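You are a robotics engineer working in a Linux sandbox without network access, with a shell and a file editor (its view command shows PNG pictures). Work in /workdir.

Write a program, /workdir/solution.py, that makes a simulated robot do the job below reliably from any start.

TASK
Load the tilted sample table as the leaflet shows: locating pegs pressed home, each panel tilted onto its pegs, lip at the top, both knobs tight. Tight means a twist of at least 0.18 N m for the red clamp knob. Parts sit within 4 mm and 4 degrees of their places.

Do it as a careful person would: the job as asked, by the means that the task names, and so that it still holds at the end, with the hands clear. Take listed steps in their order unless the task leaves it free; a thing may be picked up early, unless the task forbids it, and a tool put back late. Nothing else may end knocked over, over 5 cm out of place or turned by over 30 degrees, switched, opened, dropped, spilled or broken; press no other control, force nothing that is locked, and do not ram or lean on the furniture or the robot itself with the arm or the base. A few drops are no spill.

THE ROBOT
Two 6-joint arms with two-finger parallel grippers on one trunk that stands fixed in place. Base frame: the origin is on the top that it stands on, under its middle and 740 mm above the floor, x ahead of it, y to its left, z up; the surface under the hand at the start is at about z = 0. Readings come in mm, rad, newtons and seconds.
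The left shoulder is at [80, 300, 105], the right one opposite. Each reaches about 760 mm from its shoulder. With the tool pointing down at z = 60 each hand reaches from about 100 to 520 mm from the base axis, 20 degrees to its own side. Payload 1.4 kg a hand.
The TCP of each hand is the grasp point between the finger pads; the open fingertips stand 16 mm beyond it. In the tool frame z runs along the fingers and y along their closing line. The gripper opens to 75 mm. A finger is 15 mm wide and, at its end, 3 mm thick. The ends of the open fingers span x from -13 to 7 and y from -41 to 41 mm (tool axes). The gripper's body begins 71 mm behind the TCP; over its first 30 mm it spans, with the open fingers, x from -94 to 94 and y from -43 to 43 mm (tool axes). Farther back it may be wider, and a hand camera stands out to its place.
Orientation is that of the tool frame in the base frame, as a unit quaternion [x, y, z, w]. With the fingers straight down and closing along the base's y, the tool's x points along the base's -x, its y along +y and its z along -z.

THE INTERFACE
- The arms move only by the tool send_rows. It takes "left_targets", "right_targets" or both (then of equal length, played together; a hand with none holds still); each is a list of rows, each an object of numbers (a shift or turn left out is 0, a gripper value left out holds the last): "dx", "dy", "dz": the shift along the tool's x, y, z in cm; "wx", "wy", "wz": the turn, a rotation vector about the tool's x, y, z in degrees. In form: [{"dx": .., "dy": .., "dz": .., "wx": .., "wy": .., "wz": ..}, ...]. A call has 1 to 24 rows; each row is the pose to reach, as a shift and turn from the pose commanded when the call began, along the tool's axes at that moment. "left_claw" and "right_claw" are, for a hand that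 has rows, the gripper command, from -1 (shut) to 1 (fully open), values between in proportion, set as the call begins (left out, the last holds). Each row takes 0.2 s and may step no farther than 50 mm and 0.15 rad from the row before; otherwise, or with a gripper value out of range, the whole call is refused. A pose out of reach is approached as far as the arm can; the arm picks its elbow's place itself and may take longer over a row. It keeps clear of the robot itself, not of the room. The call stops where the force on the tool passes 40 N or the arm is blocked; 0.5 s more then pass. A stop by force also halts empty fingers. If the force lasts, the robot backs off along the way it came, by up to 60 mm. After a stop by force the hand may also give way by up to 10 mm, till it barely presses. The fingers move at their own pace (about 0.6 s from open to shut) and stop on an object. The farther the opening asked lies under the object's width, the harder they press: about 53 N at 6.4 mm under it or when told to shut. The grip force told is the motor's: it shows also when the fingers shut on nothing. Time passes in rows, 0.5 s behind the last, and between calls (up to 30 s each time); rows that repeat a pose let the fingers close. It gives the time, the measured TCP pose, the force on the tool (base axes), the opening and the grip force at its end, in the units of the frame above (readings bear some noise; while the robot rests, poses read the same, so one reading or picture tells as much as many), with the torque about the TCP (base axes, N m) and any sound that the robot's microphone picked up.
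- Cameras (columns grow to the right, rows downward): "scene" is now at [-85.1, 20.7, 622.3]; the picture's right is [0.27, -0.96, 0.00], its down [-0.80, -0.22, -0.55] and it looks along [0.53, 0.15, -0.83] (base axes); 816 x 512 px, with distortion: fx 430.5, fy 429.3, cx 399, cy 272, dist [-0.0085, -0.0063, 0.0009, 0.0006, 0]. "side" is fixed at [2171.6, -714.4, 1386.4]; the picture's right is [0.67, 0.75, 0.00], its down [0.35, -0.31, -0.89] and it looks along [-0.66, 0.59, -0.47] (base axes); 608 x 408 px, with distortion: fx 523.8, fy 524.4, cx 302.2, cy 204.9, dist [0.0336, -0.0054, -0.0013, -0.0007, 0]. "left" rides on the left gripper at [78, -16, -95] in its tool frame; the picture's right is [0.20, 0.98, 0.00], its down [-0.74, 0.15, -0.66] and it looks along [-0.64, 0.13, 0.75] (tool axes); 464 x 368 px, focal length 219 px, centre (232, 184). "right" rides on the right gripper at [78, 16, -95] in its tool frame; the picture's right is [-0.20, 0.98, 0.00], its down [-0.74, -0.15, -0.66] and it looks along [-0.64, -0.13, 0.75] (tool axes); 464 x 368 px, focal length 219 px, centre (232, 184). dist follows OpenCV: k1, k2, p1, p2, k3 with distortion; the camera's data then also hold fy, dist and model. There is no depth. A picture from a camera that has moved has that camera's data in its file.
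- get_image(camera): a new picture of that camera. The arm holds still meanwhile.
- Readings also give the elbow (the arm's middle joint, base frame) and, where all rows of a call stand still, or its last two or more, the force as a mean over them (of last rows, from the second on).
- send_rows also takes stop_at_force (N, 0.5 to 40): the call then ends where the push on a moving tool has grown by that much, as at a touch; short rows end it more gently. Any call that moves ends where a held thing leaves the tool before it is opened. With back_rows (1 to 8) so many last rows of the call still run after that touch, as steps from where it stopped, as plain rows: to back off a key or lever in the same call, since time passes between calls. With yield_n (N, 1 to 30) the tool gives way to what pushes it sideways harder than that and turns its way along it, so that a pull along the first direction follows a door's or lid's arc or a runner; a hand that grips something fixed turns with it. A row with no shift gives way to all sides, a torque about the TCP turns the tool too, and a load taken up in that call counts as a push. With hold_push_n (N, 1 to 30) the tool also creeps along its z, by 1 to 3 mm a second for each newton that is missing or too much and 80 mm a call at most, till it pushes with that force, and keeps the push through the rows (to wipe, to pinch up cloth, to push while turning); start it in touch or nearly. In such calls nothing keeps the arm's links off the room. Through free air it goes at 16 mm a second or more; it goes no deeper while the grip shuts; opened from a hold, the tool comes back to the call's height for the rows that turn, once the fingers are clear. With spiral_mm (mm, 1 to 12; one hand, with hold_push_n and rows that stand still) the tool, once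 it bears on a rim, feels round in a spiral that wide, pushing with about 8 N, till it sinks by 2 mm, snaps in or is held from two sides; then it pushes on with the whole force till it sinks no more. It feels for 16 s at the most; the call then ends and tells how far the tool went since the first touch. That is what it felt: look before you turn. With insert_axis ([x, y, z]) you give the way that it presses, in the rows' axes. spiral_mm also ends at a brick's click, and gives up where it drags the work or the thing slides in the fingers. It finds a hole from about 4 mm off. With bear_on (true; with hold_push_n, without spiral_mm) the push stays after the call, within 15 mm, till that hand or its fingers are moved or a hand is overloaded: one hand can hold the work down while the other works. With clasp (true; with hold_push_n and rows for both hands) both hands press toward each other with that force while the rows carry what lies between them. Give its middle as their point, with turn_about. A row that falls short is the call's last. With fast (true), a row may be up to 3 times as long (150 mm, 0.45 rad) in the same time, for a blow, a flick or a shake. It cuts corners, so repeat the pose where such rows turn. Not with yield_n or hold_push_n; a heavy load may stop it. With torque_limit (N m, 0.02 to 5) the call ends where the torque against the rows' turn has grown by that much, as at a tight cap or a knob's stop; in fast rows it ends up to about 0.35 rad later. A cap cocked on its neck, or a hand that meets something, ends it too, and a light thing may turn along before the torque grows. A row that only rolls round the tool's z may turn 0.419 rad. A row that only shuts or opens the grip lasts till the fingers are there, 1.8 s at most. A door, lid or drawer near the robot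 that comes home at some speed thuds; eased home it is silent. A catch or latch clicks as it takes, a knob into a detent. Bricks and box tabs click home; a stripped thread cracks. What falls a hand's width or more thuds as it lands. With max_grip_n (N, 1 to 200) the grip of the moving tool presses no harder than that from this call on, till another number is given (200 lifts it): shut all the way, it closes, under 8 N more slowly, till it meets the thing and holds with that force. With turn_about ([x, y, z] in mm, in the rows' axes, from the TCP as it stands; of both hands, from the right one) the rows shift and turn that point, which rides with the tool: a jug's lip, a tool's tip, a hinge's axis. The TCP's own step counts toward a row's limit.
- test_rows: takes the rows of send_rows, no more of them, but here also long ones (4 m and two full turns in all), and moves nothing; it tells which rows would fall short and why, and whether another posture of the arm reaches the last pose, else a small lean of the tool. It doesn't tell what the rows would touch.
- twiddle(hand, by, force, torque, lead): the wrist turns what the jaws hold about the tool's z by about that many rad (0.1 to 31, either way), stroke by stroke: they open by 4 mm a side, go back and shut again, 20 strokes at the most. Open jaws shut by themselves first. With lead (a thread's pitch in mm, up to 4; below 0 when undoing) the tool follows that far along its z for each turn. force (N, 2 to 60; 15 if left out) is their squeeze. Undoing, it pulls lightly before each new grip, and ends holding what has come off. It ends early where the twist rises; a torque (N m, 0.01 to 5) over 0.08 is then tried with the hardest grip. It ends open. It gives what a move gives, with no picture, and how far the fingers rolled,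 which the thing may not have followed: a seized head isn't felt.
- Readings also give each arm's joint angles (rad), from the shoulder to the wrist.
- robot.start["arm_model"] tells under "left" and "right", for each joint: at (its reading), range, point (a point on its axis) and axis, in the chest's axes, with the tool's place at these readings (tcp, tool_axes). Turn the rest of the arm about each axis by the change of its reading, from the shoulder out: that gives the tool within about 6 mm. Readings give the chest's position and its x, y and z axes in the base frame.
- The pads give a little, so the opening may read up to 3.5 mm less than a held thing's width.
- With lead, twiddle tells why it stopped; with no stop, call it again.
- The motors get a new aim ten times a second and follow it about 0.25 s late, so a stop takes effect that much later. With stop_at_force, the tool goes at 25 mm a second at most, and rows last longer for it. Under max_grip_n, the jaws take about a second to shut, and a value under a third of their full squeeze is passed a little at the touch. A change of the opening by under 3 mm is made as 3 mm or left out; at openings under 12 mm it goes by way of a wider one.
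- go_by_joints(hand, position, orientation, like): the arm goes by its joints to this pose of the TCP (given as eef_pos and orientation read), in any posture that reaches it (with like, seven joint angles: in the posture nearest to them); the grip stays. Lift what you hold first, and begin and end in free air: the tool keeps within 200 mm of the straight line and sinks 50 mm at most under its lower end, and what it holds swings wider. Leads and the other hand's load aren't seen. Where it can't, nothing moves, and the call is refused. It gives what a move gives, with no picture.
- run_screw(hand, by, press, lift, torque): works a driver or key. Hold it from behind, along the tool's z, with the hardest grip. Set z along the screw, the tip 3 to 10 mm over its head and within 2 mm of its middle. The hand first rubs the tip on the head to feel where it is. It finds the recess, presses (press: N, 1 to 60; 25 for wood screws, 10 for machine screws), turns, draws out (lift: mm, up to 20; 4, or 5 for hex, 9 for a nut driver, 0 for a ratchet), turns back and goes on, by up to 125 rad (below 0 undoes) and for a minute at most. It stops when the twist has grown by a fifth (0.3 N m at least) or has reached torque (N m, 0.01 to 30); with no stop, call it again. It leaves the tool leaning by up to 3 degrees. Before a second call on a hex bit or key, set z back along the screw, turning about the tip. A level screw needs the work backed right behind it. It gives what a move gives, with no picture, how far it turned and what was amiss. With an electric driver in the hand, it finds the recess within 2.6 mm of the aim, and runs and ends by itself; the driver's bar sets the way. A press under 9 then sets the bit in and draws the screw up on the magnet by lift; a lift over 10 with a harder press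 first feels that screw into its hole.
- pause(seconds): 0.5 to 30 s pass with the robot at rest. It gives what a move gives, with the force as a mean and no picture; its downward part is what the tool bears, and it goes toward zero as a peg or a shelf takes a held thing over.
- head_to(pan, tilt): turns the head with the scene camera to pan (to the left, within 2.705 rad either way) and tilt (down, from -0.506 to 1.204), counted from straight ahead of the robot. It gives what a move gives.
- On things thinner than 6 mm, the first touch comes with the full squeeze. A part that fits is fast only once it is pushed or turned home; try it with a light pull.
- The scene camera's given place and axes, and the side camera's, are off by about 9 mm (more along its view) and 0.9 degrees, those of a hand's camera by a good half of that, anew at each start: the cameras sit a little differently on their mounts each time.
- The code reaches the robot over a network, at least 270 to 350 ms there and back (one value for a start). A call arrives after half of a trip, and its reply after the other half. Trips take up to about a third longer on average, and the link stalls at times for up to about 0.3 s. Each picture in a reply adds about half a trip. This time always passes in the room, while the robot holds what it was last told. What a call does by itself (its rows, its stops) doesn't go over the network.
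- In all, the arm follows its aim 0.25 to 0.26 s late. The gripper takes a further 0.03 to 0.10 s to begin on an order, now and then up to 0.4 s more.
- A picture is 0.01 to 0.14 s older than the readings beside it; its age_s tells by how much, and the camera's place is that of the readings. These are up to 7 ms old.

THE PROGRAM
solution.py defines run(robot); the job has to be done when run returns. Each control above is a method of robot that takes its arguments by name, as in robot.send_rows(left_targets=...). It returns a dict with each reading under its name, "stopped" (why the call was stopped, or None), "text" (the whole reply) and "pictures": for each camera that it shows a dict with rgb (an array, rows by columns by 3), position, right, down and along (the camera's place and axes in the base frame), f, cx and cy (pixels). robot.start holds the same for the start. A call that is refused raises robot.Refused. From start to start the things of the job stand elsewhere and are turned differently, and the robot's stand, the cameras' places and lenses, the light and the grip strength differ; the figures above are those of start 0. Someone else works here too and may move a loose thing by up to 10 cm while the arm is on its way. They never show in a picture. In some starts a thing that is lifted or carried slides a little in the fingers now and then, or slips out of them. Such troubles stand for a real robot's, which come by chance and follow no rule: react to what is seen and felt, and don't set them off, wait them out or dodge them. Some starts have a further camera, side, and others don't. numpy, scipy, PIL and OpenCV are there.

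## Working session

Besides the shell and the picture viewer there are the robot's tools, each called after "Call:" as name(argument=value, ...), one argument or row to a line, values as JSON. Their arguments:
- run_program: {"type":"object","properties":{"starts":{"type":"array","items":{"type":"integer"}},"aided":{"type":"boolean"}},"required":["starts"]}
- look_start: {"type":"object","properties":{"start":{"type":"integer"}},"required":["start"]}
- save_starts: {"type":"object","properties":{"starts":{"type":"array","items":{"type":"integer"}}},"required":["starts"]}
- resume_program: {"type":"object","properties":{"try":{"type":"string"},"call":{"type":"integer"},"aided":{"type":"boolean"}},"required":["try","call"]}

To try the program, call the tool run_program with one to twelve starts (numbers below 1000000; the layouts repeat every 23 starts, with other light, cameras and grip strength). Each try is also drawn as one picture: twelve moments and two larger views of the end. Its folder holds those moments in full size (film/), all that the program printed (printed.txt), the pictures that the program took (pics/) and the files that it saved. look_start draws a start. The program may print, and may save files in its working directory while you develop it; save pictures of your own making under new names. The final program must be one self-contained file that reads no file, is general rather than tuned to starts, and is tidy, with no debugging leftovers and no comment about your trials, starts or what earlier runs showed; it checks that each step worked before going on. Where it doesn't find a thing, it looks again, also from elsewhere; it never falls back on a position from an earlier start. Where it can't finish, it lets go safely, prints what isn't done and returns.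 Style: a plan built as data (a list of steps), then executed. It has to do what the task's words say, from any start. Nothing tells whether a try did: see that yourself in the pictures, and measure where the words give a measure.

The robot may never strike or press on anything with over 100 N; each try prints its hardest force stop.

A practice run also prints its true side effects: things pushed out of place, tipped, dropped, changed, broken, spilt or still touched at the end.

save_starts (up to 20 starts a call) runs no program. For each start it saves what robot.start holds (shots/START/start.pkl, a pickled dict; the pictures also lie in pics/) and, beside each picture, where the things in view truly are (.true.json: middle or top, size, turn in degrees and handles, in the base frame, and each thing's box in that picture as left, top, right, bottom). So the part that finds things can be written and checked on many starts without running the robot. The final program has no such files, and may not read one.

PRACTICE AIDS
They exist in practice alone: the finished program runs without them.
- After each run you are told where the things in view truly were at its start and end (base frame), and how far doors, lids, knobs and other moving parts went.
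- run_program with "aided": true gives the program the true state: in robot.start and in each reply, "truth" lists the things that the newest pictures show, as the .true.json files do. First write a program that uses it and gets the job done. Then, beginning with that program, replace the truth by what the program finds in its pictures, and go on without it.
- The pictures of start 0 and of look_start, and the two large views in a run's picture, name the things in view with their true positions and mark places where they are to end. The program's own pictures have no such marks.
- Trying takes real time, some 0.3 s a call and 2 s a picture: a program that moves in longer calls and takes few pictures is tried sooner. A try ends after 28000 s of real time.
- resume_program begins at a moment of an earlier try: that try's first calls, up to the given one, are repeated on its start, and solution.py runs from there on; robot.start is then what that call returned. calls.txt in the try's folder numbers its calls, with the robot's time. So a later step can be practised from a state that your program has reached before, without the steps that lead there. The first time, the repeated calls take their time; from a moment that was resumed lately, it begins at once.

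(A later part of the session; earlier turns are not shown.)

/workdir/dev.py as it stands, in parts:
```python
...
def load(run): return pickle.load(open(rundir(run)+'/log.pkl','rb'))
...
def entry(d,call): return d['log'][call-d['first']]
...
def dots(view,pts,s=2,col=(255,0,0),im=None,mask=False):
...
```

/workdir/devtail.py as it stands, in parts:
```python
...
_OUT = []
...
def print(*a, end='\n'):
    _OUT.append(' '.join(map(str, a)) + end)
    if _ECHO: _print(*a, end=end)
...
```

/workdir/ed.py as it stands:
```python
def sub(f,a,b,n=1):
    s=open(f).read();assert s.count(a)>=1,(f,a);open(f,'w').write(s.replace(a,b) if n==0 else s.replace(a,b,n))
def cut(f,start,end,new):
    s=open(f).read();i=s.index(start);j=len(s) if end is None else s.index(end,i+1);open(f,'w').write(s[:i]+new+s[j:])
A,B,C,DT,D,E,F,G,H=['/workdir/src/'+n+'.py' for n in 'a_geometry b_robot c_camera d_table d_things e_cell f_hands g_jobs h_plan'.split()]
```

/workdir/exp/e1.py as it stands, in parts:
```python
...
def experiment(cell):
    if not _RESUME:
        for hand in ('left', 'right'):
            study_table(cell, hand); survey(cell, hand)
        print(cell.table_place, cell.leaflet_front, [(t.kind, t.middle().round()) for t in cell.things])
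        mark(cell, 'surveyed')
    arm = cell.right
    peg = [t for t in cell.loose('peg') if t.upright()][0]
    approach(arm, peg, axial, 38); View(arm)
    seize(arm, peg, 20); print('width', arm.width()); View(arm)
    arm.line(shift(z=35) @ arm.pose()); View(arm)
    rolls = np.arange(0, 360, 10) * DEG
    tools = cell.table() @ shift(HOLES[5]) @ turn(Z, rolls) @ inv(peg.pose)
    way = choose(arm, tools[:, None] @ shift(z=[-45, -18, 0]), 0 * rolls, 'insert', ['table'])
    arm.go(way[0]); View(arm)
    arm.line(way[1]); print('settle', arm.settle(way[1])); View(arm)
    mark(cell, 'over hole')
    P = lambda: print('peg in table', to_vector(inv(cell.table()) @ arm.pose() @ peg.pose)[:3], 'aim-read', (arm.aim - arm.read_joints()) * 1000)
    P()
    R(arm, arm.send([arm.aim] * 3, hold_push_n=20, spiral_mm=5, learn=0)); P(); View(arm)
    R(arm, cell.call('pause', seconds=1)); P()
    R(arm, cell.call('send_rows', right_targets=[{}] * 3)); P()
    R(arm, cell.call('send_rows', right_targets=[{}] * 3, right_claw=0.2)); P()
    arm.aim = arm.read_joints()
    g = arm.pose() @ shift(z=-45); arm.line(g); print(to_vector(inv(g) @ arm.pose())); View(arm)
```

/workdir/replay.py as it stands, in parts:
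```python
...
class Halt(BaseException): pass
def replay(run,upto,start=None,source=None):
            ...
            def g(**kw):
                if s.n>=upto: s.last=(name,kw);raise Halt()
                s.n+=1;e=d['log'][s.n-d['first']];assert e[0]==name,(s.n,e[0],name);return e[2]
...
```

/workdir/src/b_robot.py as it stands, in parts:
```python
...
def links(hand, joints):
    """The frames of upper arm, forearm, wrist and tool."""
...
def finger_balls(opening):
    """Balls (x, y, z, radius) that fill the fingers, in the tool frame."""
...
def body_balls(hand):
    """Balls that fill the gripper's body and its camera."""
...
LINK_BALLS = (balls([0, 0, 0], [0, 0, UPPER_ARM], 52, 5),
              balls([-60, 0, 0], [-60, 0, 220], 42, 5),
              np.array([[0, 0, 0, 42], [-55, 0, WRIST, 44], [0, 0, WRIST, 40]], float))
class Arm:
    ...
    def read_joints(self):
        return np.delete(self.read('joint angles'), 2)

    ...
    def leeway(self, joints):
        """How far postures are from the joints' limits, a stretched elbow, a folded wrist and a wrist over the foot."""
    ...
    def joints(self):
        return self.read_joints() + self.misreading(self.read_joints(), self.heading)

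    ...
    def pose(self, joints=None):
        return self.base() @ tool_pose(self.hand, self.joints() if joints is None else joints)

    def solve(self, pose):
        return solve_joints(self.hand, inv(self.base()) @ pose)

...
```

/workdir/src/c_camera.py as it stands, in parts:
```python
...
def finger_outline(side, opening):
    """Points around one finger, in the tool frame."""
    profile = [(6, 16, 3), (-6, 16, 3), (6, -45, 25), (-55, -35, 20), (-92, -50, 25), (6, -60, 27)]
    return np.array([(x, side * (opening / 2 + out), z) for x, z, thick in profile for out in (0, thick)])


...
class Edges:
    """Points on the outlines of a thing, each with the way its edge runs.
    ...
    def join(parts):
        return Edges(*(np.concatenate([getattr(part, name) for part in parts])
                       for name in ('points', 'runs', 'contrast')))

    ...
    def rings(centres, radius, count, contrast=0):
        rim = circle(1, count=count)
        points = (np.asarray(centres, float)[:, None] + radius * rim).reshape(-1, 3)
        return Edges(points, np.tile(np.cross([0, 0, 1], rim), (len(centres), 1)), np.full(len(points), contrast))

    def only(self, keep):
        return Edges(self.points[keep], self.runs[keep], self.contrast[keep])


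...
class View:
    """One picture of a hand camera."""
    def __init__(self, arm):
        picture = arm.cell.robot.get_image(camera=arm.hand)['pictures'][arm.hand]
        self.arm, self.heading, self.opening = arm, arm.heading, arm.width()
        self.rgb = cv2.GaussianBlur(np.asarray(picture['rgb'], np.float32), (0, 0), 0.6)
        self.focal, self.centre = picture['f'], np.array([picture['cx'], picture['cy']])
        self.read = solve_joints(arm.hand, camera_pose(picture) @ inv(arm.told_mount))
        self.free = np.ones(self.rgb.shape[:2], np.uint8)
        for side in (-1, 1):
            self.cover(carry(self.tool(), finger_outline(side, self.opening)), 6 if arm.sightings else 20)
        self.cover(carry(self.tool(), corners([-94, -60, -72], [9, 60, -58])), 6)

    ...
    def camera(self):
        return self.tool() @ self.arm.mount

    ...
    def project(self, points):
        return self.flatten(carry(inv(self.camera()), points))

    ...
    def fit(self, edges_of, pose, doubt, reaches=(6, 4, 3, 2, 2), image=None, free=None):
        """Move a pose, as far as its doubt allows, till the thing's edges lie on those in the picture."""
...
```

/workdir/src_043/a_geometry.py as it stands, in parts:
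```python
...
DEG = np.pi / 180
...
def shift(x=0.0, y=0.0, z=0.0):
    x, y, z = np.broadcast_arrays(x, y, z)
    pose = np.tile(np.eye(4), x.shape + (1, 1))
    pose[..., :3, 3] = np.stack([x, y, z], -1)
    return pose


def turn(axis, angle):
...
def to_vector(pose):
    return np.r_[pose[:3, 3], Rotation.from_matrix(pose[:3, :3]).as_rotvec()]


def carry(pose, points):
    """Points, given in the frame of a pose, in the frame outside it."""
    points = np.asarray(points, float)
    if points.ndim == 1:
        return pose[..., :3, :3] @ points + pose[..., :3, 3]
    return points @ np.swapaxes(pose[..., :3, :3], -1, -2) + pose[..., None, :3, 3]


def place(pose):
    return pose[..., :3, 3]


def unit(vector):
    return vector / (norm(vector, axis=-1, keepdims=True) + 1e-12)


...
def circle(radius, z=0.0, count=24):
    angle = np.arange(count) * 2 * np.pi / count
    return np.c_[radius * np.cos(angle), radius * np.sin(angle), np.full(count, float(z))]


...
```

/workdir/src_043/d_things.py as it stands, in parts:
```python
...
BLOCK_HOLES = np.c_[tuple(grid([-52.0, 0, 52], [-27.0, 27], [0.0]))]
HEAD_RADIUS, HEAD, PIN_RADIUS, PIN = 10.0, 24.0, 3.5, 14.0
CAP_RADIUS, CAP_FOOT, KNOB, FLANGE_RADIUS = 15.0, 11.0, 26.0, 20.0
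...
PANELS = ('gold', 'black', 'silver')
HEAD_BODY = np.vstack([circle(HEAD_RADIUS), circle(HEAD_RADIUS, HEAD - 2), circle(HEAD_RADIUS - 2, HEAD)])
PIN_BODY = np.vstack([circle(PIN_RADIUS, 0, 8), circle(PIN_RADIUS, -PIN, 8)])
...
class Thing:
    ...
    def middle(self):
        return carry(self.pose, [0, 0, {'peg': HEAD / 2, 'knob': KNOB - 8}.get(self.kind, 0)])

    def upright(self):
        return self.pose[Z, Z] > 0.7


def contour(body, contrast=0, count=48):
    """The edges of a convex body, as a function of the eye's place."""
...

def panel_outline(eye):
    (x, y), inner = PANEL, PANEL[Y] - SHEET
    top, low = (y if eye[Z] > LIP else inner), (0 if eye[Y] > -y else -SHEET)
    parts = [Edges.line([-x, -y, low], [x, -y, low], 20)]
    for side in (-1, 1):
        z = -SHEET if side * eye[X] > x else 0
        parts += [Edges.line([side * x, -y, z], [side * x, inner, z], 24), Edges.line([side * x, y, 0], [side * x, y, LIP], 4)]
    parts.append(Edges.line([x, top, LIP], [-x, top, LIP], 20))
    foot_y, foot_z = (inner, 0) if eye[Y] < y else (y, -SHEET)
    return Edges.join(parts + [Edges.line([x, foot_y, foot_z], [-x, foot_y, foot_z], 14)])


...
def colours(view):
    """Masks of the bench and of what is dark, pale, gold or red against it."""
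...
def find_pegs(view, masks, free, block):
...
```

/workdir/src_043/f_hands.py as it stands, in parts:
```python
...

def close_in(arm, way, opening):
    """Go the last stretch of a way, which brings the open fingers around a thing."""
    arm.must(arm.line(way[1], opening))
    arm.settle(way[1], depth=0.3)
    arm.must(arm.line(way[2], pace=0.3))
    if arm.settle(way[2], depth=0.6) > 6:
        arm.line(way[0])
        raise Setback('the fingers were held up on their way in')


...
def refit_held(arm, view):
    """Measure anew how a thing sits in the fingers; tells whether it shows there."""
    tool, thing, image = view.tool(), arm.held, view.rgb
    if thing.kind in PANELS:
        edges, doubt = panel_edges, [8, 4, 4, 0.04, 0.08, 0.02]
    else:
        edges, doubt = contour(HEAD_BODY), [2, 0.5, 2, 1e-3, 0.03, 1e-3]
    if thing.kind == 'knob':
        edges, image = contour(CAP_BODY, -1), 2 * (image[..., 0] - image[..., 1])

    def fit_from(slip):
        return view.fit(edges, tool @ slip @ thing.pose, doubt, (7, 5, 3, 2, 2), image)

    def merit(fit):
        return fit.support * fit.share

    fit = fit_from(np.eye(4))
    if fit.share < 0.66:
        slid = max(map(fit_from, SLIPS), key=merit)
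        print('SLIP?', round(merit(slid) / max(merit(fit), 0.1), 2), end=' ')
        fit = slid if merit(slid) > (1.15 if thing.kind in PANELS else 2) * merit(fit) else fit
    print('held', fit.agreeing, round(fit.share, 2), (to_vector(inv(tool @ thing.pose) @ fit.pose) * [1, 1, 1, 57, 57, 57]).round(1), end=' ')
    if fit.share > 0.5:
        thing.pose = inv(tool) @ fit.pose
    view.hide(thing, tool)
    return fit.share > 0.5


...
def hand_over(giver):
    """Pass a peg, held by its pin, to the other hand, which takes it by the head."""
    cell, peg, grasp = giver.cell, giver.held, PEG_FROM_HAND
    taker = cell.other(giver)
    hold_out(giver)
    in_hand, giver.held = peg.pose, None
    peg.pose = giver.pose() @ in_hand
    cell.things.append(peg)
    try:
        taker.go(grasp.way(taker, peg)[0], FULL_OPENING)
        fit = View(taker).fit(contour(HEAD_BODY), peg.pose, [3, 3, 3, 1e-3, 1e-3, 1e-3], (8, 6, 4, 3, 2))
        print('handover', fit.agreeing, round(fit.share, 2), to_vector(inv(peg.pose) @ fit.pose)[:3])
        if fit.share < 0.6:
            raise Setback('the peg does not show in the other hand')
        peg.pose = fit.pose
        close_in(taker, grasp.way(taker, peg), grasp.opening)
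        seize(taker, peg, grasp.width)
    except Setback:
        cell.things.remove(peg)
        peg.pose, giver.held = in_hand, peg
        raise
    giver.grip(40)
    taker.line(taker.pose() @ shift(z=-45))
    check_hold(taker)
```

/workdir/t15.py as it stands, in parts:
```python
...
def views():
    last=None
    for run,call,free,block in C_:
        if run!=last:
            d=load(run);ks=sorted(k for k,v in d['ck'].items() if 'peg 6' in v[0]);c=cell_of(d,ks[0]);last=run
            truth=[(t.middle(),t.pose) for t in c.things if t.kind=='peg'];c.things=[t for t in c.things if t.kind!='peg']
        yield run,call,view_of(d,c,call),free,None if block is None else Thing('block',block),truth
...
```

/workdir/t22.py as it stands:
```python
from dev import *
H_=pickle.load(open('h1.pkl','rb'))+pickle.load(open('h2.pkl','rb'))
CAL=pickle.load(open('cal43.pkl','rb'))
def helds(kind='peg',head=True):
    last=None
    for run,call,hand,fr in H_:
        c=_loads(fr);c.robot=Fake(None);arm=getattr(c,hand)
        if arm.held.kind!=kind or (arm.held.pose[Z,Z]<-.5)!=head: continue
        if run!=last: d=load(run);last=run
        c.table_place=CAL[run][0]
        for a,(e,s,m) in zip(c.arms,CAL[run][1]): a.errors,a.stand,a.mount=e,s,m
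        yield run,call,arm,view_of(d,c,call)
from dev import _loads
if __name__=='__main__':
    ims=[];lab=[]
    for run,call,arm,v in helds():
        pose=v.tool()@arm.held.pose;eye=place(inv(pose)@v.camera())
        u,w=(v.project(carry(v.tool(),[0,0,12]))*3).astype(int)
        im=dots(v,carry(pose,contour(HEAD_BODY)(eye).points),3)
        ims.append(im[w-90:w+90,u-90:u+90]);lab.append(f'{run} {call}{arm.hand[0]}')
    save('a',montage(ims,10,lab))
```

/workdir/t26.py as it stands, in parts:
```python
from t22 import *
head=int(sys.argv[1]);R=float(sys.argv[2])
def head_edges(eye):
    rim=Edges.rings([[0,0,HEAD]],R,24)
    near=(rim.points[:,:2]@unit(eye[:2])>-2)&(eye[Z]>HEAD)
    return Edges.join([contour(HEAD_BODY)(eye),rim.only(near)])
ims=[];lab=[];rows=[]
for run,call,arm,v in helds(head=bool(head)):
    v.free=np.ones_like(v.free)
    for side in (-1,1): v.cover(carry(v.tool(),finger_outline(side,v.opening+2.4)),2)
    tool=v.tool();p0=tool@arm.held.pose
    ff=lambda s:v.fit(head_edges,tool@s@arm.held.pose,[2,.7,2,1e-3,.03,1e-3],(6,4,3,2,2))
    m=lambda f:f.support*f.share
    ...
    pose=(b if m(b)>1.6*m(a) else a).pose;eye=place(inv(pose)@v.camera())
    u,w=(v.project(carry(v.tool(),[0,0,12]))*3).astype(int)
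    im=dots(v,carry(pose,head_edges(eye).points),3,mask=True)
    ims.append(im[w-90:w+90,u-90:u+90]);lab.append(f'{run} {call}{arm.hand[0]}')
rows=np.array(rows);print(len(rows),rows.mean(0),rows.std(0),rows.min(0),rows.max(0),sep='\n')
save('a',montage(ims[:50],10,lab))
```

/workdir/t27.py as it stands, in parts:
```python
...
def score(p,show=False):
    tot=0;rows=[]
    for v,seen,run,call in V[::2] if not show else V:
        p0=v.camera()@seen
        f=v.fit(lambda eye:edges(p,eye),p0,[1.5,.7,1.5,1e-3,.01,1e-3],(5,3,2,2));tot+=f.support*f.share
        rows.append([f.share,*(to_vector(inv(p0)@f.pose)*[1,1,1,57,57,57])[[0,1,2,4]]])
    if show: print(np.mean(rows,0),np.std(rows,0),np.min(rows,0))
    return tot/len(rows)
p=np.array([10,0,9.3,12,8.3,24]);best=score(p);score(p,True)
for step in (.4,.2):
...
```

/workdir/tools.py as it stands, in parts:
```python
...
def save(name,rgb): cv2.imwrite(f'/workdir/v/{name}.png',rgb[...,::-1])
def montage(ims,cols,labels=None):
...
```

```bash
cd /workdir && export OMP_NUM_THREADS=1 && python3 t15.py o_a.pkl 2>&1 | tail -1 && python3 - <<'E'
from ed import *
sub(D,"HEAD_RADIUS, HEAD, PIN_RADIUS, PIN = 10.0, 24.0, 3.5, 14.0","HEAD_RADIUS, TOP_RADIUS, HEAD, PIN_RADIUS, PIN = 10.0, 8.0, 24.0, 3.5, 14.0")
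sub(D,"HEAD_BODY = np.vstack([circle(HEAD_RADIUS), circle(HEAD_RADIUS, HEAD - 2), circle(HEAD_RADIUS - 2, HEAD)])","HEAD_BODY = np.vstack([circle(HEAD_RADIUS), circle(TOP_RADIUS, HEAD)])")
E
python3 t15.py o_b.pkl 2>&1 | tail -1
cat > t28.py <<'E'
from t15 import *
rows=[];ims=[]
for run,call,w,free,block,truth in views():
    for t in find_pegs(w,colours(w),free,block):
        if t.upright() or norm(t.middle()-place(w.camera()))>230: continue
        fs=[w.fit(contour(HEAD_BODY,-1),t.pose@turn(Y,a*DEG),[2,20,20,.3,1e-3,1e-3],(3,2,2),image=w.rgb[...,0],free=free) for a in (-9.6,-4.8,0,4.8,9.6)]
        rows.append([f.support for f in fs]+[fs[2].share,t.middle()[Z]])
print(len(rows),np.mean(rows,0))
E
python3 t28.py
```

```text
163 missed 4 false 0 heading 3 1 [0.19 0.91 2.88] time 23.046380519866943
163 missed 10 false 1 heading 5 3 [0.85 2.44 3.86] time 23.54569149017334
0 nan
numpy/_core/fromnumeric.py:3860: RuntimeWarning: Mean of empty slice.
  return _methods._mean(a, axis=axis, dtype=dtype,
numpy/_core/_methods.py:144: RuntimeWarning: invalid value encountered in scalar divide
  ret = ret.dtype.type(ret / rcount)
```

```bash
cd /workdir && export OMP_NUM_THREADS=1 && cat > t28.py <<'E'
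from t15 import *
rows=[];ims=[]
OLD=np.vstack([circle(10), circle(10, 22), circle(8, 24)])
for run,call,w,free,block,truth in views():
    for t in find_pegs(w,colours(w),free,block):
        if t.upright() or norm(t.middle()-place(w.camera()))>300: continue
        fs=[w.fit(contour(HEAD_BODY,-1),t.pose@turn(Y,a*DEG),[2,20,20,.3,1e-3,1e-3],(3,2,2),image=w.rgb[...,0],free=free) for a in (-9.6,-4.8,0,4.8,9.6)]
        fs.append(w.fit(contour(OLD,-1),t.pose,[2,20,20,.3,1e-3,1e-3],(3,2,2),image=w.rgb[...,0],free=free))
        rows.append([f.support for f in fs]+[fs[2].share,t.middle()[Z]])
        u,v=(w.project(t.middle())*7).astype(int)
        if len(ims)<24 and min(u,v)>130: ims.append(dots(w,carry(t.pose,contour(HEAD_BODY)(place(inv(t.pose)@w.camera())).points),7)[v-130:v+130,u-130:u+130])
print(len(rows),np.mean(rows,0));save('a',montage(ims,6))
E
python3 t28.py
```

```text
51 [27.17 28.74 29.   26.57 24.9  36.81  0.78 10.91]
```

View /workdir/v/a.png

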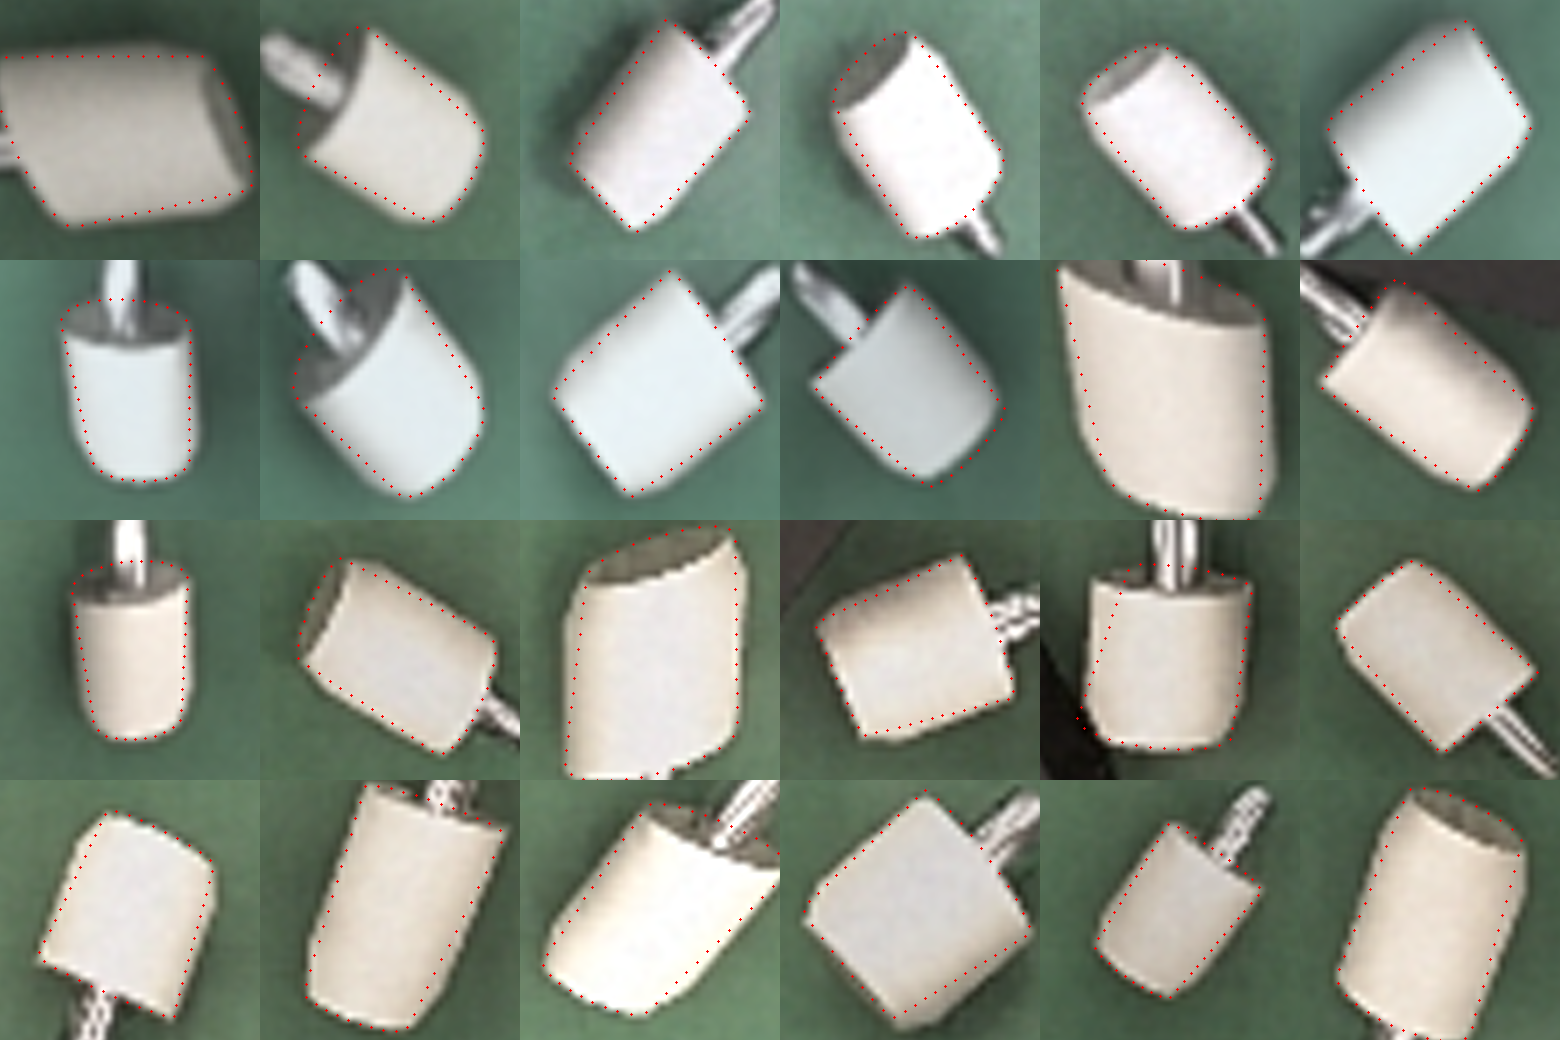

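```bash
cd /workdir && export OMP_NUM_THREADS=1 && python3 - <<'E'
from ed import *
cut('t28.py','        fs=[','        rows.app','''        fs=[w.fit(contour(np.vstack([circle(10),circle(10,z),circle(8,24)]),-1),t.pose,[2,20,20,.3,1e-3,1e-3],(3,2,2),image=w.rgb[...,0],free=free) for z in (14,16,17,18,19,20,22)]
''')
cut('t27.py','p=np.array([10,0,9.3','ims=[]','''for z in (14,16,18,20):
    p=np.array([10,0,10,z,8,24]);print(z,score(p,True))
''')
E
python3 t28.py; python3 t27.py
```

```text
51 [36.95 38.31 39.06 39.62 39.63 38.86 36.81  0.93 10.91]
[0.91 0.44 0.03 0.46 0.1 ] [0.04 0.98 0.27 0.7  0.06] [ 0.75 -1.91 -0.63 -2.18 -0.01]
14 24.632374912298076
[0.92 0.44 0.03 0.46 0.1 ] [0.04 0.98 0.28 0.71 0.06] [ 0.75 -1.91 -0.61 -2.22 -0.01]
16 24.877425896795355
[0.91 0.46 0.03 0.44 0.1 ] [0.05 0.98 0.3  0.71 0.06] [ 0.74 -1.91 -0.63 -2.2  -0.01]
18 24.663585563050976
[0.91 0.48 0.04 0.39 0.1 ] [0.05 0.98 0.32 0.7  0.06] [ 0.71 -1.88 -0.53 -2.19 -0.01]
20 23.56475048920219
```

```bash
cd /workdir && export OMP_NUM_THREADS=1 && python3 - <<'E'
from ed import *
sub(D,"HEAD_BODY = np.vstack([circle(HEAD_RADIUS), circle(TOP_RADIUS, HEAD)])","HEAD_BODY = np.vstack([circle(HEAD_RADIUS), circle(HEAD_RADIUS, HEAD - 6), circle(TOP_RADIUS, HEAD)])")
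sub(D,"def panel_outline(eye):",'''def head_edges(eye):
    """The outline of a peg's head, and the near rim of the end that faces the eye."""
    z, radius = (HEAD, TOP_RADIUS) if eye[Z] > HEAD / 2 else (0, HEAD_RADIUS)
    rim = Edges.rings([[0, 0, z]], radius, 24)
    return Edges.join([contour(HEAD_BODY)(eye), rim.only(rim.points[:, :2] @ unit(eye[:2]) > 2)])


def panel_outline(eye):''')
cut('t26.py','head=int','ims=[]','head=int(sys.argv[1])\n')
sub('t26.py',"print(len(rows),rows.mean(0),rows.std(0),rows.min(0),rows.max(0),sep='\\n')","[print(x) for x in (len(rows),rows.mean(0),rows.std(0),rows.min(0),rows.max(0))]")
sub('t26.py',"[2,.7,2,1e-3,.03,1e-3]","[1.7,.7,1.7,1e-3,.02,1e-3] if head else [2,.7,2,1e-3,.06,1e-3]")
sub('t26.py',"save('a',","save('a' if head else 'b',")
sub('t26.py',"[0,0,12]))*3","[0,0,12] if head else place(inv(tool)@pose@shift(z=10))))*3")
E
python3 t15.py o_b.pkl 2>&1 | tail -1
(python3 t26.py 1 > o1.txt &  python3 t26.py 0 > o2.txt; wait); cat o1.txt o2.txt | head -60
```

```text
163 missed 3 false 1 heading 3 1 [0.31 1.04 2.09] time 25.070793628692627
43_27 75 26 0.72 [ 0.  -0.2 -1.1  0.   0.1  0. ] 1.39 0.86 [ 1.3 -0.5 -2.8  0.   0.2  0. ]
43_27 191 22 0.55 [-0.8 -0.9  0.3  0.  -0.1 -0. ] 2.53 0.94 [-3.4  0.3  2.8 -0.  33.2  0. ]
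43_21 215 30 0.86 [ 2.  -0.1 -0.1  0.   0.4  0. ] 1.25 0.89 [ 3.   0.1 -1.3  0.   0.7 -0. ]
69
[0.91 1.06 0.35 0.02 0.49 0.   0.29 0.  ]
[0.06 0.19 1.02 0.31 0.75 0.   0.17 0.  ]
[ 0.55  1.   -2.3  -0.9  -2.3   0.   -0.1   0.  ]
[1.   2.53 2.5  0.7  2.   0.   0.9  0.  ]
52
[ 0.87  1.01 -0.56  0.03  0.36  0.    0.5   0.  ]
[0.06 0.02 0.71 0.18 0.82 0.   0.56 0.  ]
[ 0.76  1.   -2.1  -0.3  -1.4   0.   -0.8   0.  ]
[1.   1.09 1.1  0.4  2.3  0.   1.3  0.  ]
```

View /workdir/v/b.png

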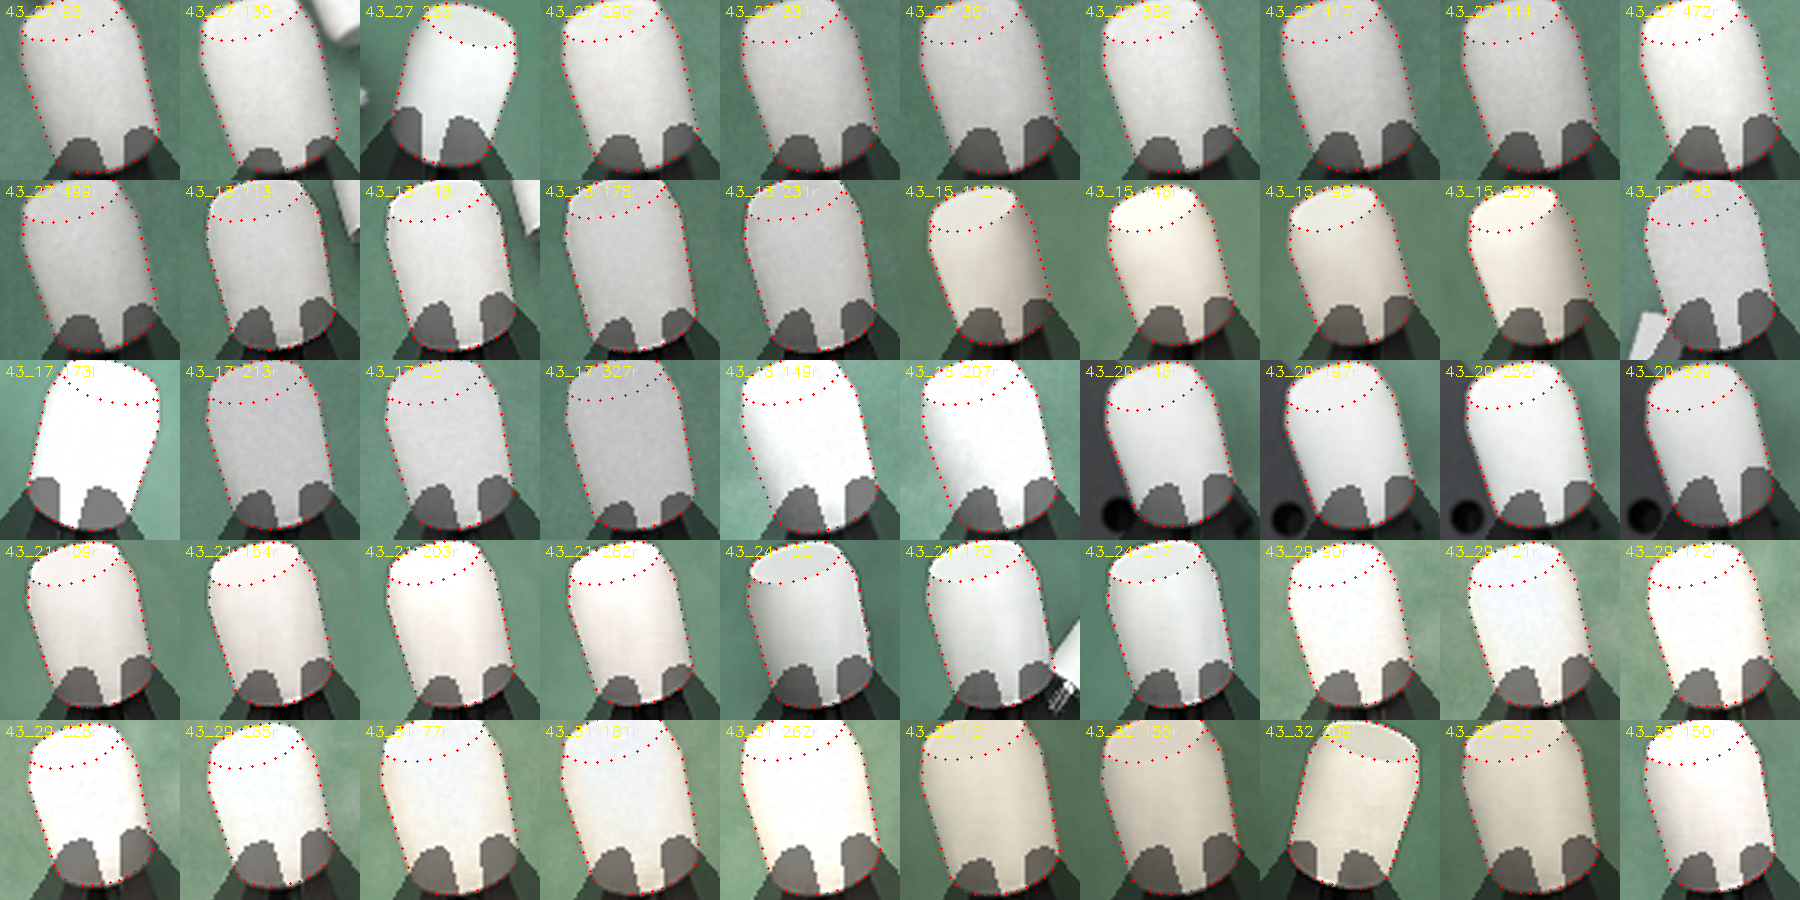

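```bash
cd /workdir && export OMP_NUM_THREADS=1 && python3 - <<'E'
from ed import *
sub(C,"profile = [(6, 16, 3), (-6, 16, 3), (6, -45, 25), (-55, -35, 20), (-92, -50, 25), (6, -60, 27)]","profile = [(6, 16, 3), (-6, 16, 3), (8, 10, 4), (10, -45, 25), (10, -60, 27), (-55, -35, 20), (-92, -50, 25)]")
sub(C,"6 if arm.sightings else 20)","3 if arm.seen_tcp is not None else 6 if arm.sightings else 20)")
sub(F,"edges, doubt = contour(HEAD_BODY), [2, 0.5, 2, 1e-3, 0.03, 1e-3]","edges, doubt = head_edges, [1.7, 0.6, 1.7, 1e-3, 0.03, 1e-3]")
sub(F,"if fit.share < 0.66:","if fit.share < 0.8:")
sub(F,"(1.15 if thing.kind in PANELS else 2)","(1.15 if thing.kind in PANELS else 1.5)")
sub(F,"fit = View(taker).fit(contour(HEAD_BODY), peg.pose","fit = View(taker).fit(head_edges, peg.pose")
sub('t22.py',"a.errors,a.stand,a.mount=e,s,m","a.errors,a.stand,a.mount=e,s,m;a.seen_tcp=0")
E
cat > t29.py <<'E'
from t22 import *
import dev,io,contextlib
kind=sys.argv[1];head=int(sys.argv[2]);dev._ECHO=False
rng=np.random.default_rng(0);rows=[]
for k,(run,call,arm,v) in enumerate(helds(kind,bool(head))):
    free=v.free;nom=arm.held.pose;dev._OUT.clear();ok=refit_held(arm,v);true=arm.held.pose;txt=''.join(dev._OUT)
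    if 'SLIP' in txt or not ok: sys.stdout.write(f'{run} {call} {txt}\n')
    if k%2: continue
    v.free=free;a=rng.uniform(-40,40)*rng.choice([.3,1]);x,z=rng.normal()*2,rng.uniform(0,7)
    arm.held.pose=inv(shift(x,0,z+9)@turn(Y,a*DEG)@shift(z=-9))@true
    ok=refit_held(arm,v);e=(to_vector(inv(true)@arm.held.pose)*[1,1,1,57,57,57])
    if abs(e[4])>5 or norm(e[:3])>3.5 or not ok: sys.stdout.write(f'   bad {run} {a:.0f} {x:.0f} {z:.0f} {ok} {e.round(0)}\n')
    rows.append(e)
sys.stdout.write(f'{len(rows)} {np.median(np.abs(rows),0)}\n')
E
(python3 t29.py peg 1 > o1.txt &  python3 t29.py peg 0 > o2.txt; wait); cat o1.txt o2.txt | head -60; python3 t29.py knob 1
```

```text
43_27 191 SLIP? 2.32 held 27 1.0 [-3.7  0.4  2.1 -0.  34.2  0. ] 
35 [0.53 0.09 0.86 0.   1.03 0.  ]
43_27 95 SLIP? 1.04 held 36 0.77 [-2.1  0.3  1.4  0.   0.1 -0. ] 
43_17 138 SLIP? 1.02 held 33 0.77 [-0.7  0.1 -0.3 -0.  -0.1 -0. ] 
43_17 173 SLIP? 1.0 held 35 0.78 [-0.1  0.3  1.4 -0.   0.  -0. ] 
43_17 213 SLIP? 1.09 held 36 0.78 [-1.5  0.1 -0.7 -0.  -0.4 -0. ] 
43_17 261 SLIP? 1.06 held 34 0.77 [-1.1  0.1 -0.2 -0.  -0.3 -0. ] 
43_17 327 SLIP? 1.03 held 37 0.79 [-1.6  0.2  1.3 -0.  -0.5 -0. ] 
43_18 149 SLIP? 1.02 held 33 0.75 [-0.4 -0.1 -0.1  0.   0.1 -0. ] 
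   bad 43_18 8 1 6 True [ 3.  0.  1.  0. -7.  0.]
43_18 207 SLIP? 1.14 held 32 0.71 [-0.7 -0.1  0.1  0.   0.2 -0. ] 
   bad 43_20 -7 4 1 True [-1.  0.  0. -0.  5. -0.]
   bad 43_20 8 -2 6 True [ 3.  0.  1.  0. -8. -0.]
43_29 90 SLIP? 1.01 held 36 0.78 [-0.7  0.1  0.6 -0.  -0.1 -0. ] 
   bad 43_29 11 1 1 True [ -0.  -0.  -0.   0. -10.  -0.]
43_29 172 SLIP? 1.03 held 35 0.78 [-0.7  0.1  0.4 -0.  -0.3 -0. ] 
43_29 228 SLIP? 1.0 held 34 0.77 [-0.4 -0.  -0.3 -0.  -0.1 -0. ] 
   bad 43_29 10 2 7 True [  3.   0.   1.   0. -10.  -0.]
43_29 285 SLIP? 1.0 held 34 0.77 [-0.7 -0.   0.6 -0.  -0.2 -0. ] 
   bad 43_31 40 2 5 True [  1.  -0.   0.   0. -39.  -0.]
26 [0.61 0.11 0.21 0.   2.57 0.  ]
   bad 43_13 11 1 0 True [  4.   0.  -1.  -0. -11.   0.]
   bad 43_24 18 -1 4 True [  3.  -0.   3.   0. -18.   0.]
   bad 43_32 -9 1 4 True [-4. -0.  3.  0.  8. -0.]
   bad 43_35 -9 -1 7 True [-6. -0.  4.  0.  9. -0.]
8 [2.76 0.13 0.87 0.   6.14 0.  ]
```

```bash
cd /workdir && for r in runs/04[0-3]_*; do grep -E "(left|right) \[" $r/out.txt | grep -v snap | sed "s|^|$r |" | sed -E 's/held.*; ([0-9]+ \[)/ ... \1/' | cut -c1-330; done | head -20; echo; cat runs/043_*/out.txt | grep -E "(left|right) \[" | grep -c snap; cat runs/043_*/out.txt | grep snap | grep -oE "[0-9]+ \[[^]]*\] [a-z ]*snap.*" | awk '{print $1}' | sort | uniq -c; grep -A12 "peg 2 home call" runs/043_start27/out.txt | cut -c1-260 | head -14
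```

```text
runs/041_start8  ... 18 [ 1.5 -0.   6.9]  25 [ 2.7 -0.   6. ]  32 [3.1 0.5 4.5]  left [ 3.5 -0.   7.1]
runs/041_start8  ... 18 [ 2.6 -1.   6.8]  25 [3.3 0.2 5.4]  32 [ 3.6 -0.2  4.8]  left [ 4.8 -2.   7.8]
runs/043_start27 SLIP? 2.15  ... 18 [ 2.5 -2.   5.8]  25 [ 8.  -2.1  0.7]  32 [14.8 -2.4 -7.5]  26 [14.9 -3.1 -7.8]  32 [15.  -2.6 -8.6]  left [11.9 -2.2 -3.6]
runs/043_start27 SLIP? 2.85  ... 18 [ 4.9 -1.1  6.1]  25 [ 6.6 -1.6  5.1]  32 [18.8 -3.2 -6.2]  26 [18.1 -1.4 -6.6]  32 [-0.6  2.4 11.6]  left [14.1 -1.8 -4. ]

65
      7 18
     58 25
--- press peg 2 home call 312 t 649.9 real 847
Setback in "press peg 2 home": the peg is not where it was seen.
held 31 0.89 [-1.4  0.6 -0.4 -0.  -0.3  0. ] handover 43 0.9 [-1.84 -2.92 -2.74]
Setback in "press peg 2 home": the fingers were held up on their way in.
put peg [190. -30.  11.]
held 28 0.85 [-0.8  0.6 -0.4 -0.  -0.1  0. ] handover 44 0.92 [-1.15 -2.76 -2.87]
Setback in "press peg 2 home": the fingers were held up on their way in.
put peg [189. -29.  12.]
held 30 0.86 [-1.6  0.6  0.1 -0.  -0.2  0. ] handover 45 0.94 [-0.89 -3.29 -2.67]
Setback in "press peg 2 home": the fingers were held up on their way in.
put peg [189. -29.  12.]
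held 29 0.85 [-1.6  0.6  0.3 -0.  -0.2  0. ] handover 44 0.92 [-1.07 -2.79 -2.55]
Setback in "press peg 2 home": the fingers were held up on their way in.
```

```bash
cd /workdir && cat calls.py show.py; python3 calls.py 43_27 328 345 | cut -c1-220
```

```text
"""calls.py RUN a b"""
from dev import *
d=load(sys.argv[1])
for c in range(int(sys.argv[2]),int(sys.argv[3])+1):
    n,kw,r=entry(d,c)
    if 'time' not in r: print(c,n,kw);continue
    h='left' if 'left_targets' in kw or kw.get('hand')=='left' else 'right'
    extra=[l for l in r['text'].split('\n') if not l.startswith(('left_','right_','chest','head pan','time')) and 'joints allow' not in l]
    print(c,n,h[0],r['time'],len(kw.get(h+'_targets',[])),{k:(np.round(v,2).tolist() if not isinstance(v,str) else v) for k,v in kw.items() if 'targets' not in k},r[h+'_eef_pos'],'F',r[h+'_ft_force'],r.get(h+'_mean force',''),'w',r[h+'_gripper_width'],extra)
"""show.py RUN first last [scale]: the pictures of a run"""
from dev import *
d=load(sys.argv[1]);vs=d['views'][int(sys.argv[2]):(int(sys.argv[3]) or None)];s=float(sys.argv[4]) if len(sys.argv)>4 else 1
ims=[up(entry(d,v['call'])[2]['pictures'][v['hand']]['rgb'],s) for v in vs]
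save('a',montage(ims,min(len(ims),int(1900/464/s)),[f"{v['call']}{v['hand'][0]}" for v in vs]))
328 send_rows r 686.4 3 {'max_grip_n': 200, 'right_claw': -1.0} [206.3, -71.7, 26.1] F [1.8, 1.5, 0.3] [2.54, 2.39, -0.37] w 6.4 ['stops so far: 2, the hardest at 40 N']
329 send_rows r 688.1 4 {} [207.0, -72.9, 60.6] F [-3.1, -0.2, -4.6]  w 6.4 ['stops so far: 2, the hardest at 40 N']
330 send_rows r 691.6 12 {} [236.7, -60.6, 103.8] F [1.5, 0.8, 0.1]  w 6.4 ['stops so far: 2, the hardest at 40 N']
331 get_image {'camera': 'right'}
332 send_rows l 696.5 17 {'left_claw': 1.0} [227.1, 4.2, 127.5] F [0.6, 0.4, 2.1]  w 75.0 ['stops so far: 2, the hardest at 40 N']
333 get_image {'camera': 'left'}
334 send_rows l 698.6 4 {'left_claw': 0.17} [239.0, -19.1, 102.7] F [-0.1, 2.6, 0.3]  w 44.0 ['stops so far: 2, the hardest at 40 N']
335 send_rows l 699.9 2 {} [238.3, -24.4, 113.5] F [3.4, -2.0, -1.6]  w 44.1 ['stops so far: 2, the hardest at 40 N']
336 send_rows l 701.1 2 {} [238.0, -24.4, 113.8] F [2.7, 0.4, -2.6]  w 44.2 ['stops so far: 2, the hardest at 40 N']
337 send_rows l 702.4 2 {} [237.9, -24.5, 113.8] F [2.7, 0.2, -2.2]  w 44.1 ['stops so far: 2, the hardest at 40 N']
338 send_rows l 704.4 6 {} [248.8, -33.6, 97.1] F [-1.6, 5.0, 0.0]  w 44.0 ['stops so far: 2, the hardest at 40 N']
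339 send_rows l 705.6 2 {} [245.0, -35.8, 100.8] F [3.5, -1.6, -2.8]  w 44.1 ['stops so far: 2, the hardest at 40 N']
340 send_rows l 706.9 2 {} [244.9, -35.8, 100.7] F [3.5, -1.4, -0.9]  w 44.1 ['stops so far: 2, the hardest at 40 N']
341 send_rows l 708.1 2 {} [244.3, -35.8, 100.8] F [3.4, -0.2, -1.2]  w 44.1 ['stops so far: 2, the hardest at 40 N']
342 send_rows l 710.2 6 {} [224.3, 2.9, 129.6] F [-1.6, 1.3, -3.9]  w 44.0 ['stops so far: 2, the hardest at 40 N']
343 send_rows l 714.7 18 {} [227.0, 434.2, 243.3] F [1.9, -2.0, -4.1]  w 44.0 ['stops so far: 2, the hardest at 40 N']
344 send_rows r 719.7 11 {} [191.8, -42.1, 71.7] F [0.8, 0.0, -2.1]  w 6.4 ['stops so far: 2, the hardest at 40 N']
345 send_rows r 721.4 4 {} [191.5, -41.7, 39.5] F [1.0, 1.1, 2.4]  w 6.4 ['stops so far: 2, the hardest at 40 N']
```

```bash
cd /workdir && export OMP_NUM_THREADS=1 && cat > t30.py <<'E'
from replay import *
np.set_printoptions(suppress=True,precision=3,linewidth=200)
for call in (334,335,336,338,339,340):
    ns,cell,fr=replay('43_27',call)
    a=cell.left;g=fr['close_in']['way'];goal=g[1] if call<338 else g[2]
    print(call,'read',a.read_joints(),'aim-read',a.aim-a.read_joints(),'goal-j',a.solve(goal)-a.joints(),'lee',a.leeway(a.joints()).round(2),ns['to_vector'](ns['inv'](a.pose())@goal))
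print(cell.reading['text'][-400:]);print(a.errors[0],cell.right.read_joints())
E
python3 t30.py
```

```text
334 read [ 0.9  -0.21  2.38  0.2   1.49  1.46] aim-read [ 0.01 -0.04 -0.05  0.15 -0.02  0.05] goal-j [ 0.01 -0.05 -0.04  0.16 -0.02  0.04] lee 0.46 [  8.66   1.86 -18.52  -0.06   0.03  -0.04]
335 read [ 0.9  -0.23  2.38  0.17  1.46  1.45] aim-read [ 0.01 -0.05 -0.05  0.13 -0.03  0.04] goal-j [ 0.01 -0.03 -0.05  0.19  0.    0.05] lee 0.46 [  6.44  12.05 -14.29  -0.11   0.02  -0.05]
336 read [ 0.9  -0.23  2.38  0.17  1.46  1.45] aim-read [ 0.01 -0.06 -0.05  0.12 -0.03  0.04] goal-j [ 0.01 -0.03 -0.05  0.19  0.    0.05] lee 0.46 [  6.07  12.05 -14.28  -0.11   0.02  -0.05]
338 read [ 0.91 -0.15  2.37  0.12  1.5   1.46] aim-read [ 0.01 -0.03 -0.04  0.16 -0.01  0.05] goal-j [ 0.01 -0.04 -0.03  0.16 -0.02  0.04] lee 0.48 [  9.9   10.7  -14.92  -0.09   0.04  -0.04]
339 read [ 0.91 -0.15  2.37  0.12  1.47  1.46] aim-read [ 0.01 -0.06 -0.04  0.13 -0.03  0.04] goal-j [ 0.01 -0.04 -0.03  0.16  0.    0.05] lee 0.48 [  6.45  12.25 -13.21  -0.1    0.02  -0.05]
340 read [ 0.91 -0.15  2.37  0.12  1.47  1.46] aim-read [ 0.02 -0.06 -0.04  0.13 -0.03  0.04] goal-j [ 0.01 -0.04 -0.03  0.16  0.    0.05] lee 0.48 [  6.6   12.23 -13.25  -0.1    0.02  -0.05]
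0, -1.5, 1.3]
right_moment: [-0.1, -0.14, 0.05]
right_gripper_width: 6.4
right_finger_force: 52.0
right_joint angles: [0.405, 0.143, 0.0, 2.11, 1.021, 0.768, 1.379]
right_elbow: [113.1, -276.8, 365.9]
left joints allow a turn about the tool's z of: [3.665, -0.524]
chest position: [-0.1, 0.0, 104.9]
chest axes: [[1.0, 0.0, 0.0], [0.0, 1.0, 0.0], [0.0, 0.0, 1.0]]
stops so far: 2, the hardest at 40 N
[ 0.01 -0.   -0.   -0.07  0.   -0.01] [0.41 0.14 2.11 1.02 0.77 1.38]
```

```bash
cd /workdir && export OMP_NUM_THREADS=1 && cat > t31.py <<'E'
from dev import *
names=['up']*5+['fore']*5+['wr']*3+['body']*6+['rail']*10+['neck']*2+['brk']*2+['cam']+['fing']*48
def shp(hand,q,w):
    groups=LINK_BALLS+(np.vstack([body_balls(hand),finger_balls(w)]),)
    return np.concatenate([carry(l,g[:,:3]) for l,g in zip(links(hand,q),groups)]),np.concatenate([g[:,3] for g in groups])
def gaps(ql,qr,wl,wr):
    (a,ra),(b,rb)=shp('left',ql,wl),shp('right',qr,wr);D=norm(a[:,None]-b,axis=-1)-ra[:,None]-rb;o={}
    for i,j in zip(*np.unravel_index(np.argsort(D,axis=None)[:900],D.shape)): o.setdefault(names[i]+'-'+names[j],round(float(D[i,j])))
    return list(o.items())[:5]
J=lambda r,h:np.delete(r[h+'_joint angles'],2)
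if __name__=='__main__':
  d=load('43_27')
  for c in (332,334,335,338,339):
    r=entry(d,c)[2];print(c,gaps(J(r,'left'),J(r,'right'),44,6))
  r=entry(d,338)[2];print('aim',gaps(J(r,'left')+[.01,-.03,-.04,.16,-.01,.05],J(r,'right'),44,6))
  for f in sorted(glob.glob('runs/043_*')):
    run='43_'+f.split('start')[1];d=load(run);last=None;n=0
    for k,(name,kw,r) in enumerate(d['log']):
        if 'time' not in r: continue
        w=(r['left_gripper_width'],r['right_gripper_width'])
        if 17<max(w)<20 and 5<min(w)<8 and n<2:
            n+=1;print(run,k,J(r,'left').round(1),J(r,'right').round(1),gaps(J(r,'left'),J(r,'right'),*w)[:4])
E
python3 t31.py | tr -d "'(),"
```

```text
332 [fing-fing 39 fing-rail 66 rail-cam 69 fing-cam 69 fing-body 79]
334 [fing-fing 8 fing-rail 49]
335 [fing-fing 7 fing-rail 41 fing-body 53]
338 [fing-fing 4 fing-rail 35]
339 [fing-fing -1 fing-rail 34]
aim [fing-fing 2 fing-rail 48]
43_13 119 [ 0.9 -0.2  2.3  0.2  1.4  1.5] [0.4 0.1 2.1 0.9 0.8 1.4] [fing-fing 5 rail-cam 39]
43_13 153 [ 0.9 -0.2  2.3  0.2  1.4  1.5] [0.4 0.1 2.1 0.9 0.8 1.4] [fing-fing 4 rail-cam 36]
43_15 118 [ 0.7 -0.   2.3  0.2  1.   1.4] [0.4 0.1 2.1 1.  0.8 1.7] [fing-fing 14 rail-cam 42]
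43_15 159 [ 0.9 -0.2  2.3  0.2  1.5  1.6] [0.4 0.2 2.1 1.  0.8 1.3] [fing-fing 18 rail-cam 37 body-cam 46 fing-rail 47]
43_17 143 [ 1.  -0.2  2.3  0.2  1.5  1.5] [0.4 0.2 2.1 1.  0.8 1.4] [fing-fing 7]
43_17 183 [0.5 0.  2.4 0.7 0.8 1.5] [ 1.4 -0.1  2.4  0.1  1.8 -1.3] [fing-fing 7 cam-rail 41]
43_18 155 [ 1.  -0.2  2.3  0.2  1.7  1.3] [ 0.4 -0.   2.3  0.7  0.8  1.5] [fing-fing 8 rail-cam 37]
43_18 212 [ 1.  -0.2  2.3  0.2  1.6  1.3] [ 0.4 -0.   2.3  0.7  0.8  1.5] [fing-fing 9 rail-cam 40]
43_20 156 [ 0.9 -0.1  2.4  0.   1.5  1.6] [0.4 0.2 2.2 0.8 0.8 1.4] [fing-fing 8 rail-cam 38]
43_20 205 [ 0.9 -0.1  2.4  0.   1.5  1.5] [0.4 0.2 2.2 0.8 0.8 1.4] [fing-fing 10 rail-cam 37 fing-rail 43]
43_21 115 [ 1.  -0.2  2.3  0.2  1.5  1.5] [0.4 0.2 2.  1.  0.8 1.4] [fing-fing 6]
43_21 159 [ 1.  -0.2  2.3  0.2  1.5  1.5] [0.4 0.2 2.  1.1 0.8 1.4] [fing-fing 6]
43_24 128 [ 1.  -0.3  2.4  0.2  1.6  1.4] [ 0.4 -0.   2.3  0.7  0.8  1.5] [fing-fing 14 rail-cam 45]
43_24 175 [ 1.  -0.2  2.3  0.2  1.5  1.6] [0.4 0.2 2.1 1.1 0.8 1.4] [fing-fing 17 rail-cam 47]
43_27 102 [ 1.  -0.2  2.4  0.2  1.6  1.3] [ 0.4 -0.1  2.3  0.7  0.8  1.5] [fing-fing 2]
43_27 135 [ 0.9 -0.2  2.3  0.3  1.5  1.5] [0.4 0.1 2.1 1.  0.8 1.4] [fing-fing 4]
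43_29 98 [ 1.5 -0.4  2.6  0.2  1.9 -1.2] [0.7 0.1 2.3 0.6 0.8 1.7] [fing-fing 12]
43_29 130 [ 1.4 -0.4  2.6  0.2  1.9 -1.2] [0.7 0.1 2.3 0.6 0.8 1.7] [fing-fing 11]
43_31 84 [ 0.9 -0.2  2.3  0.3  1.5  1.6] [0.4 0.1 2.1 1.  0.8 1.4] [fing-fing 2 rail-cam 39 body-cam 42]
43_31 192 [ 0.9 -0.2  2.3  0.3  1.5  1.6] [0.4 0.1 2.1 1.  0.8 1.4] [fing-fing 3 rail-cam 38 body-cam 41 fing-rail 44]
43_32 129 [ 1.5 -0.2  2.4  0.1  1.8 -1.2] [0.5 0.1 2.3 0.8 0.8 1.5] [fing-fing 23 fing-rail 45 rail-cam 49 fing-body 57]
43_32 163 [ 1.5 -0.2  2.4  0.1  1.8 -1.2] [0.5 0.1 2.4 0.8 0.8 1.5] [fing-fing 20 fing-rail 42 rail-cam 48 fing-body 54]
43_35 159 [ 1.  -0.2  2.4  0.2  1.6  1.3] [ 0.4 -0.1  2.3  0.7  0.8  1.5] [fing-fing 8]
43_35 226 [0.5 0.1 2.4 0.8 0.8 1.5] [ 1.5 -0.2  2.4  0.1  1.8 -1.2] [fing-fing 9]
```

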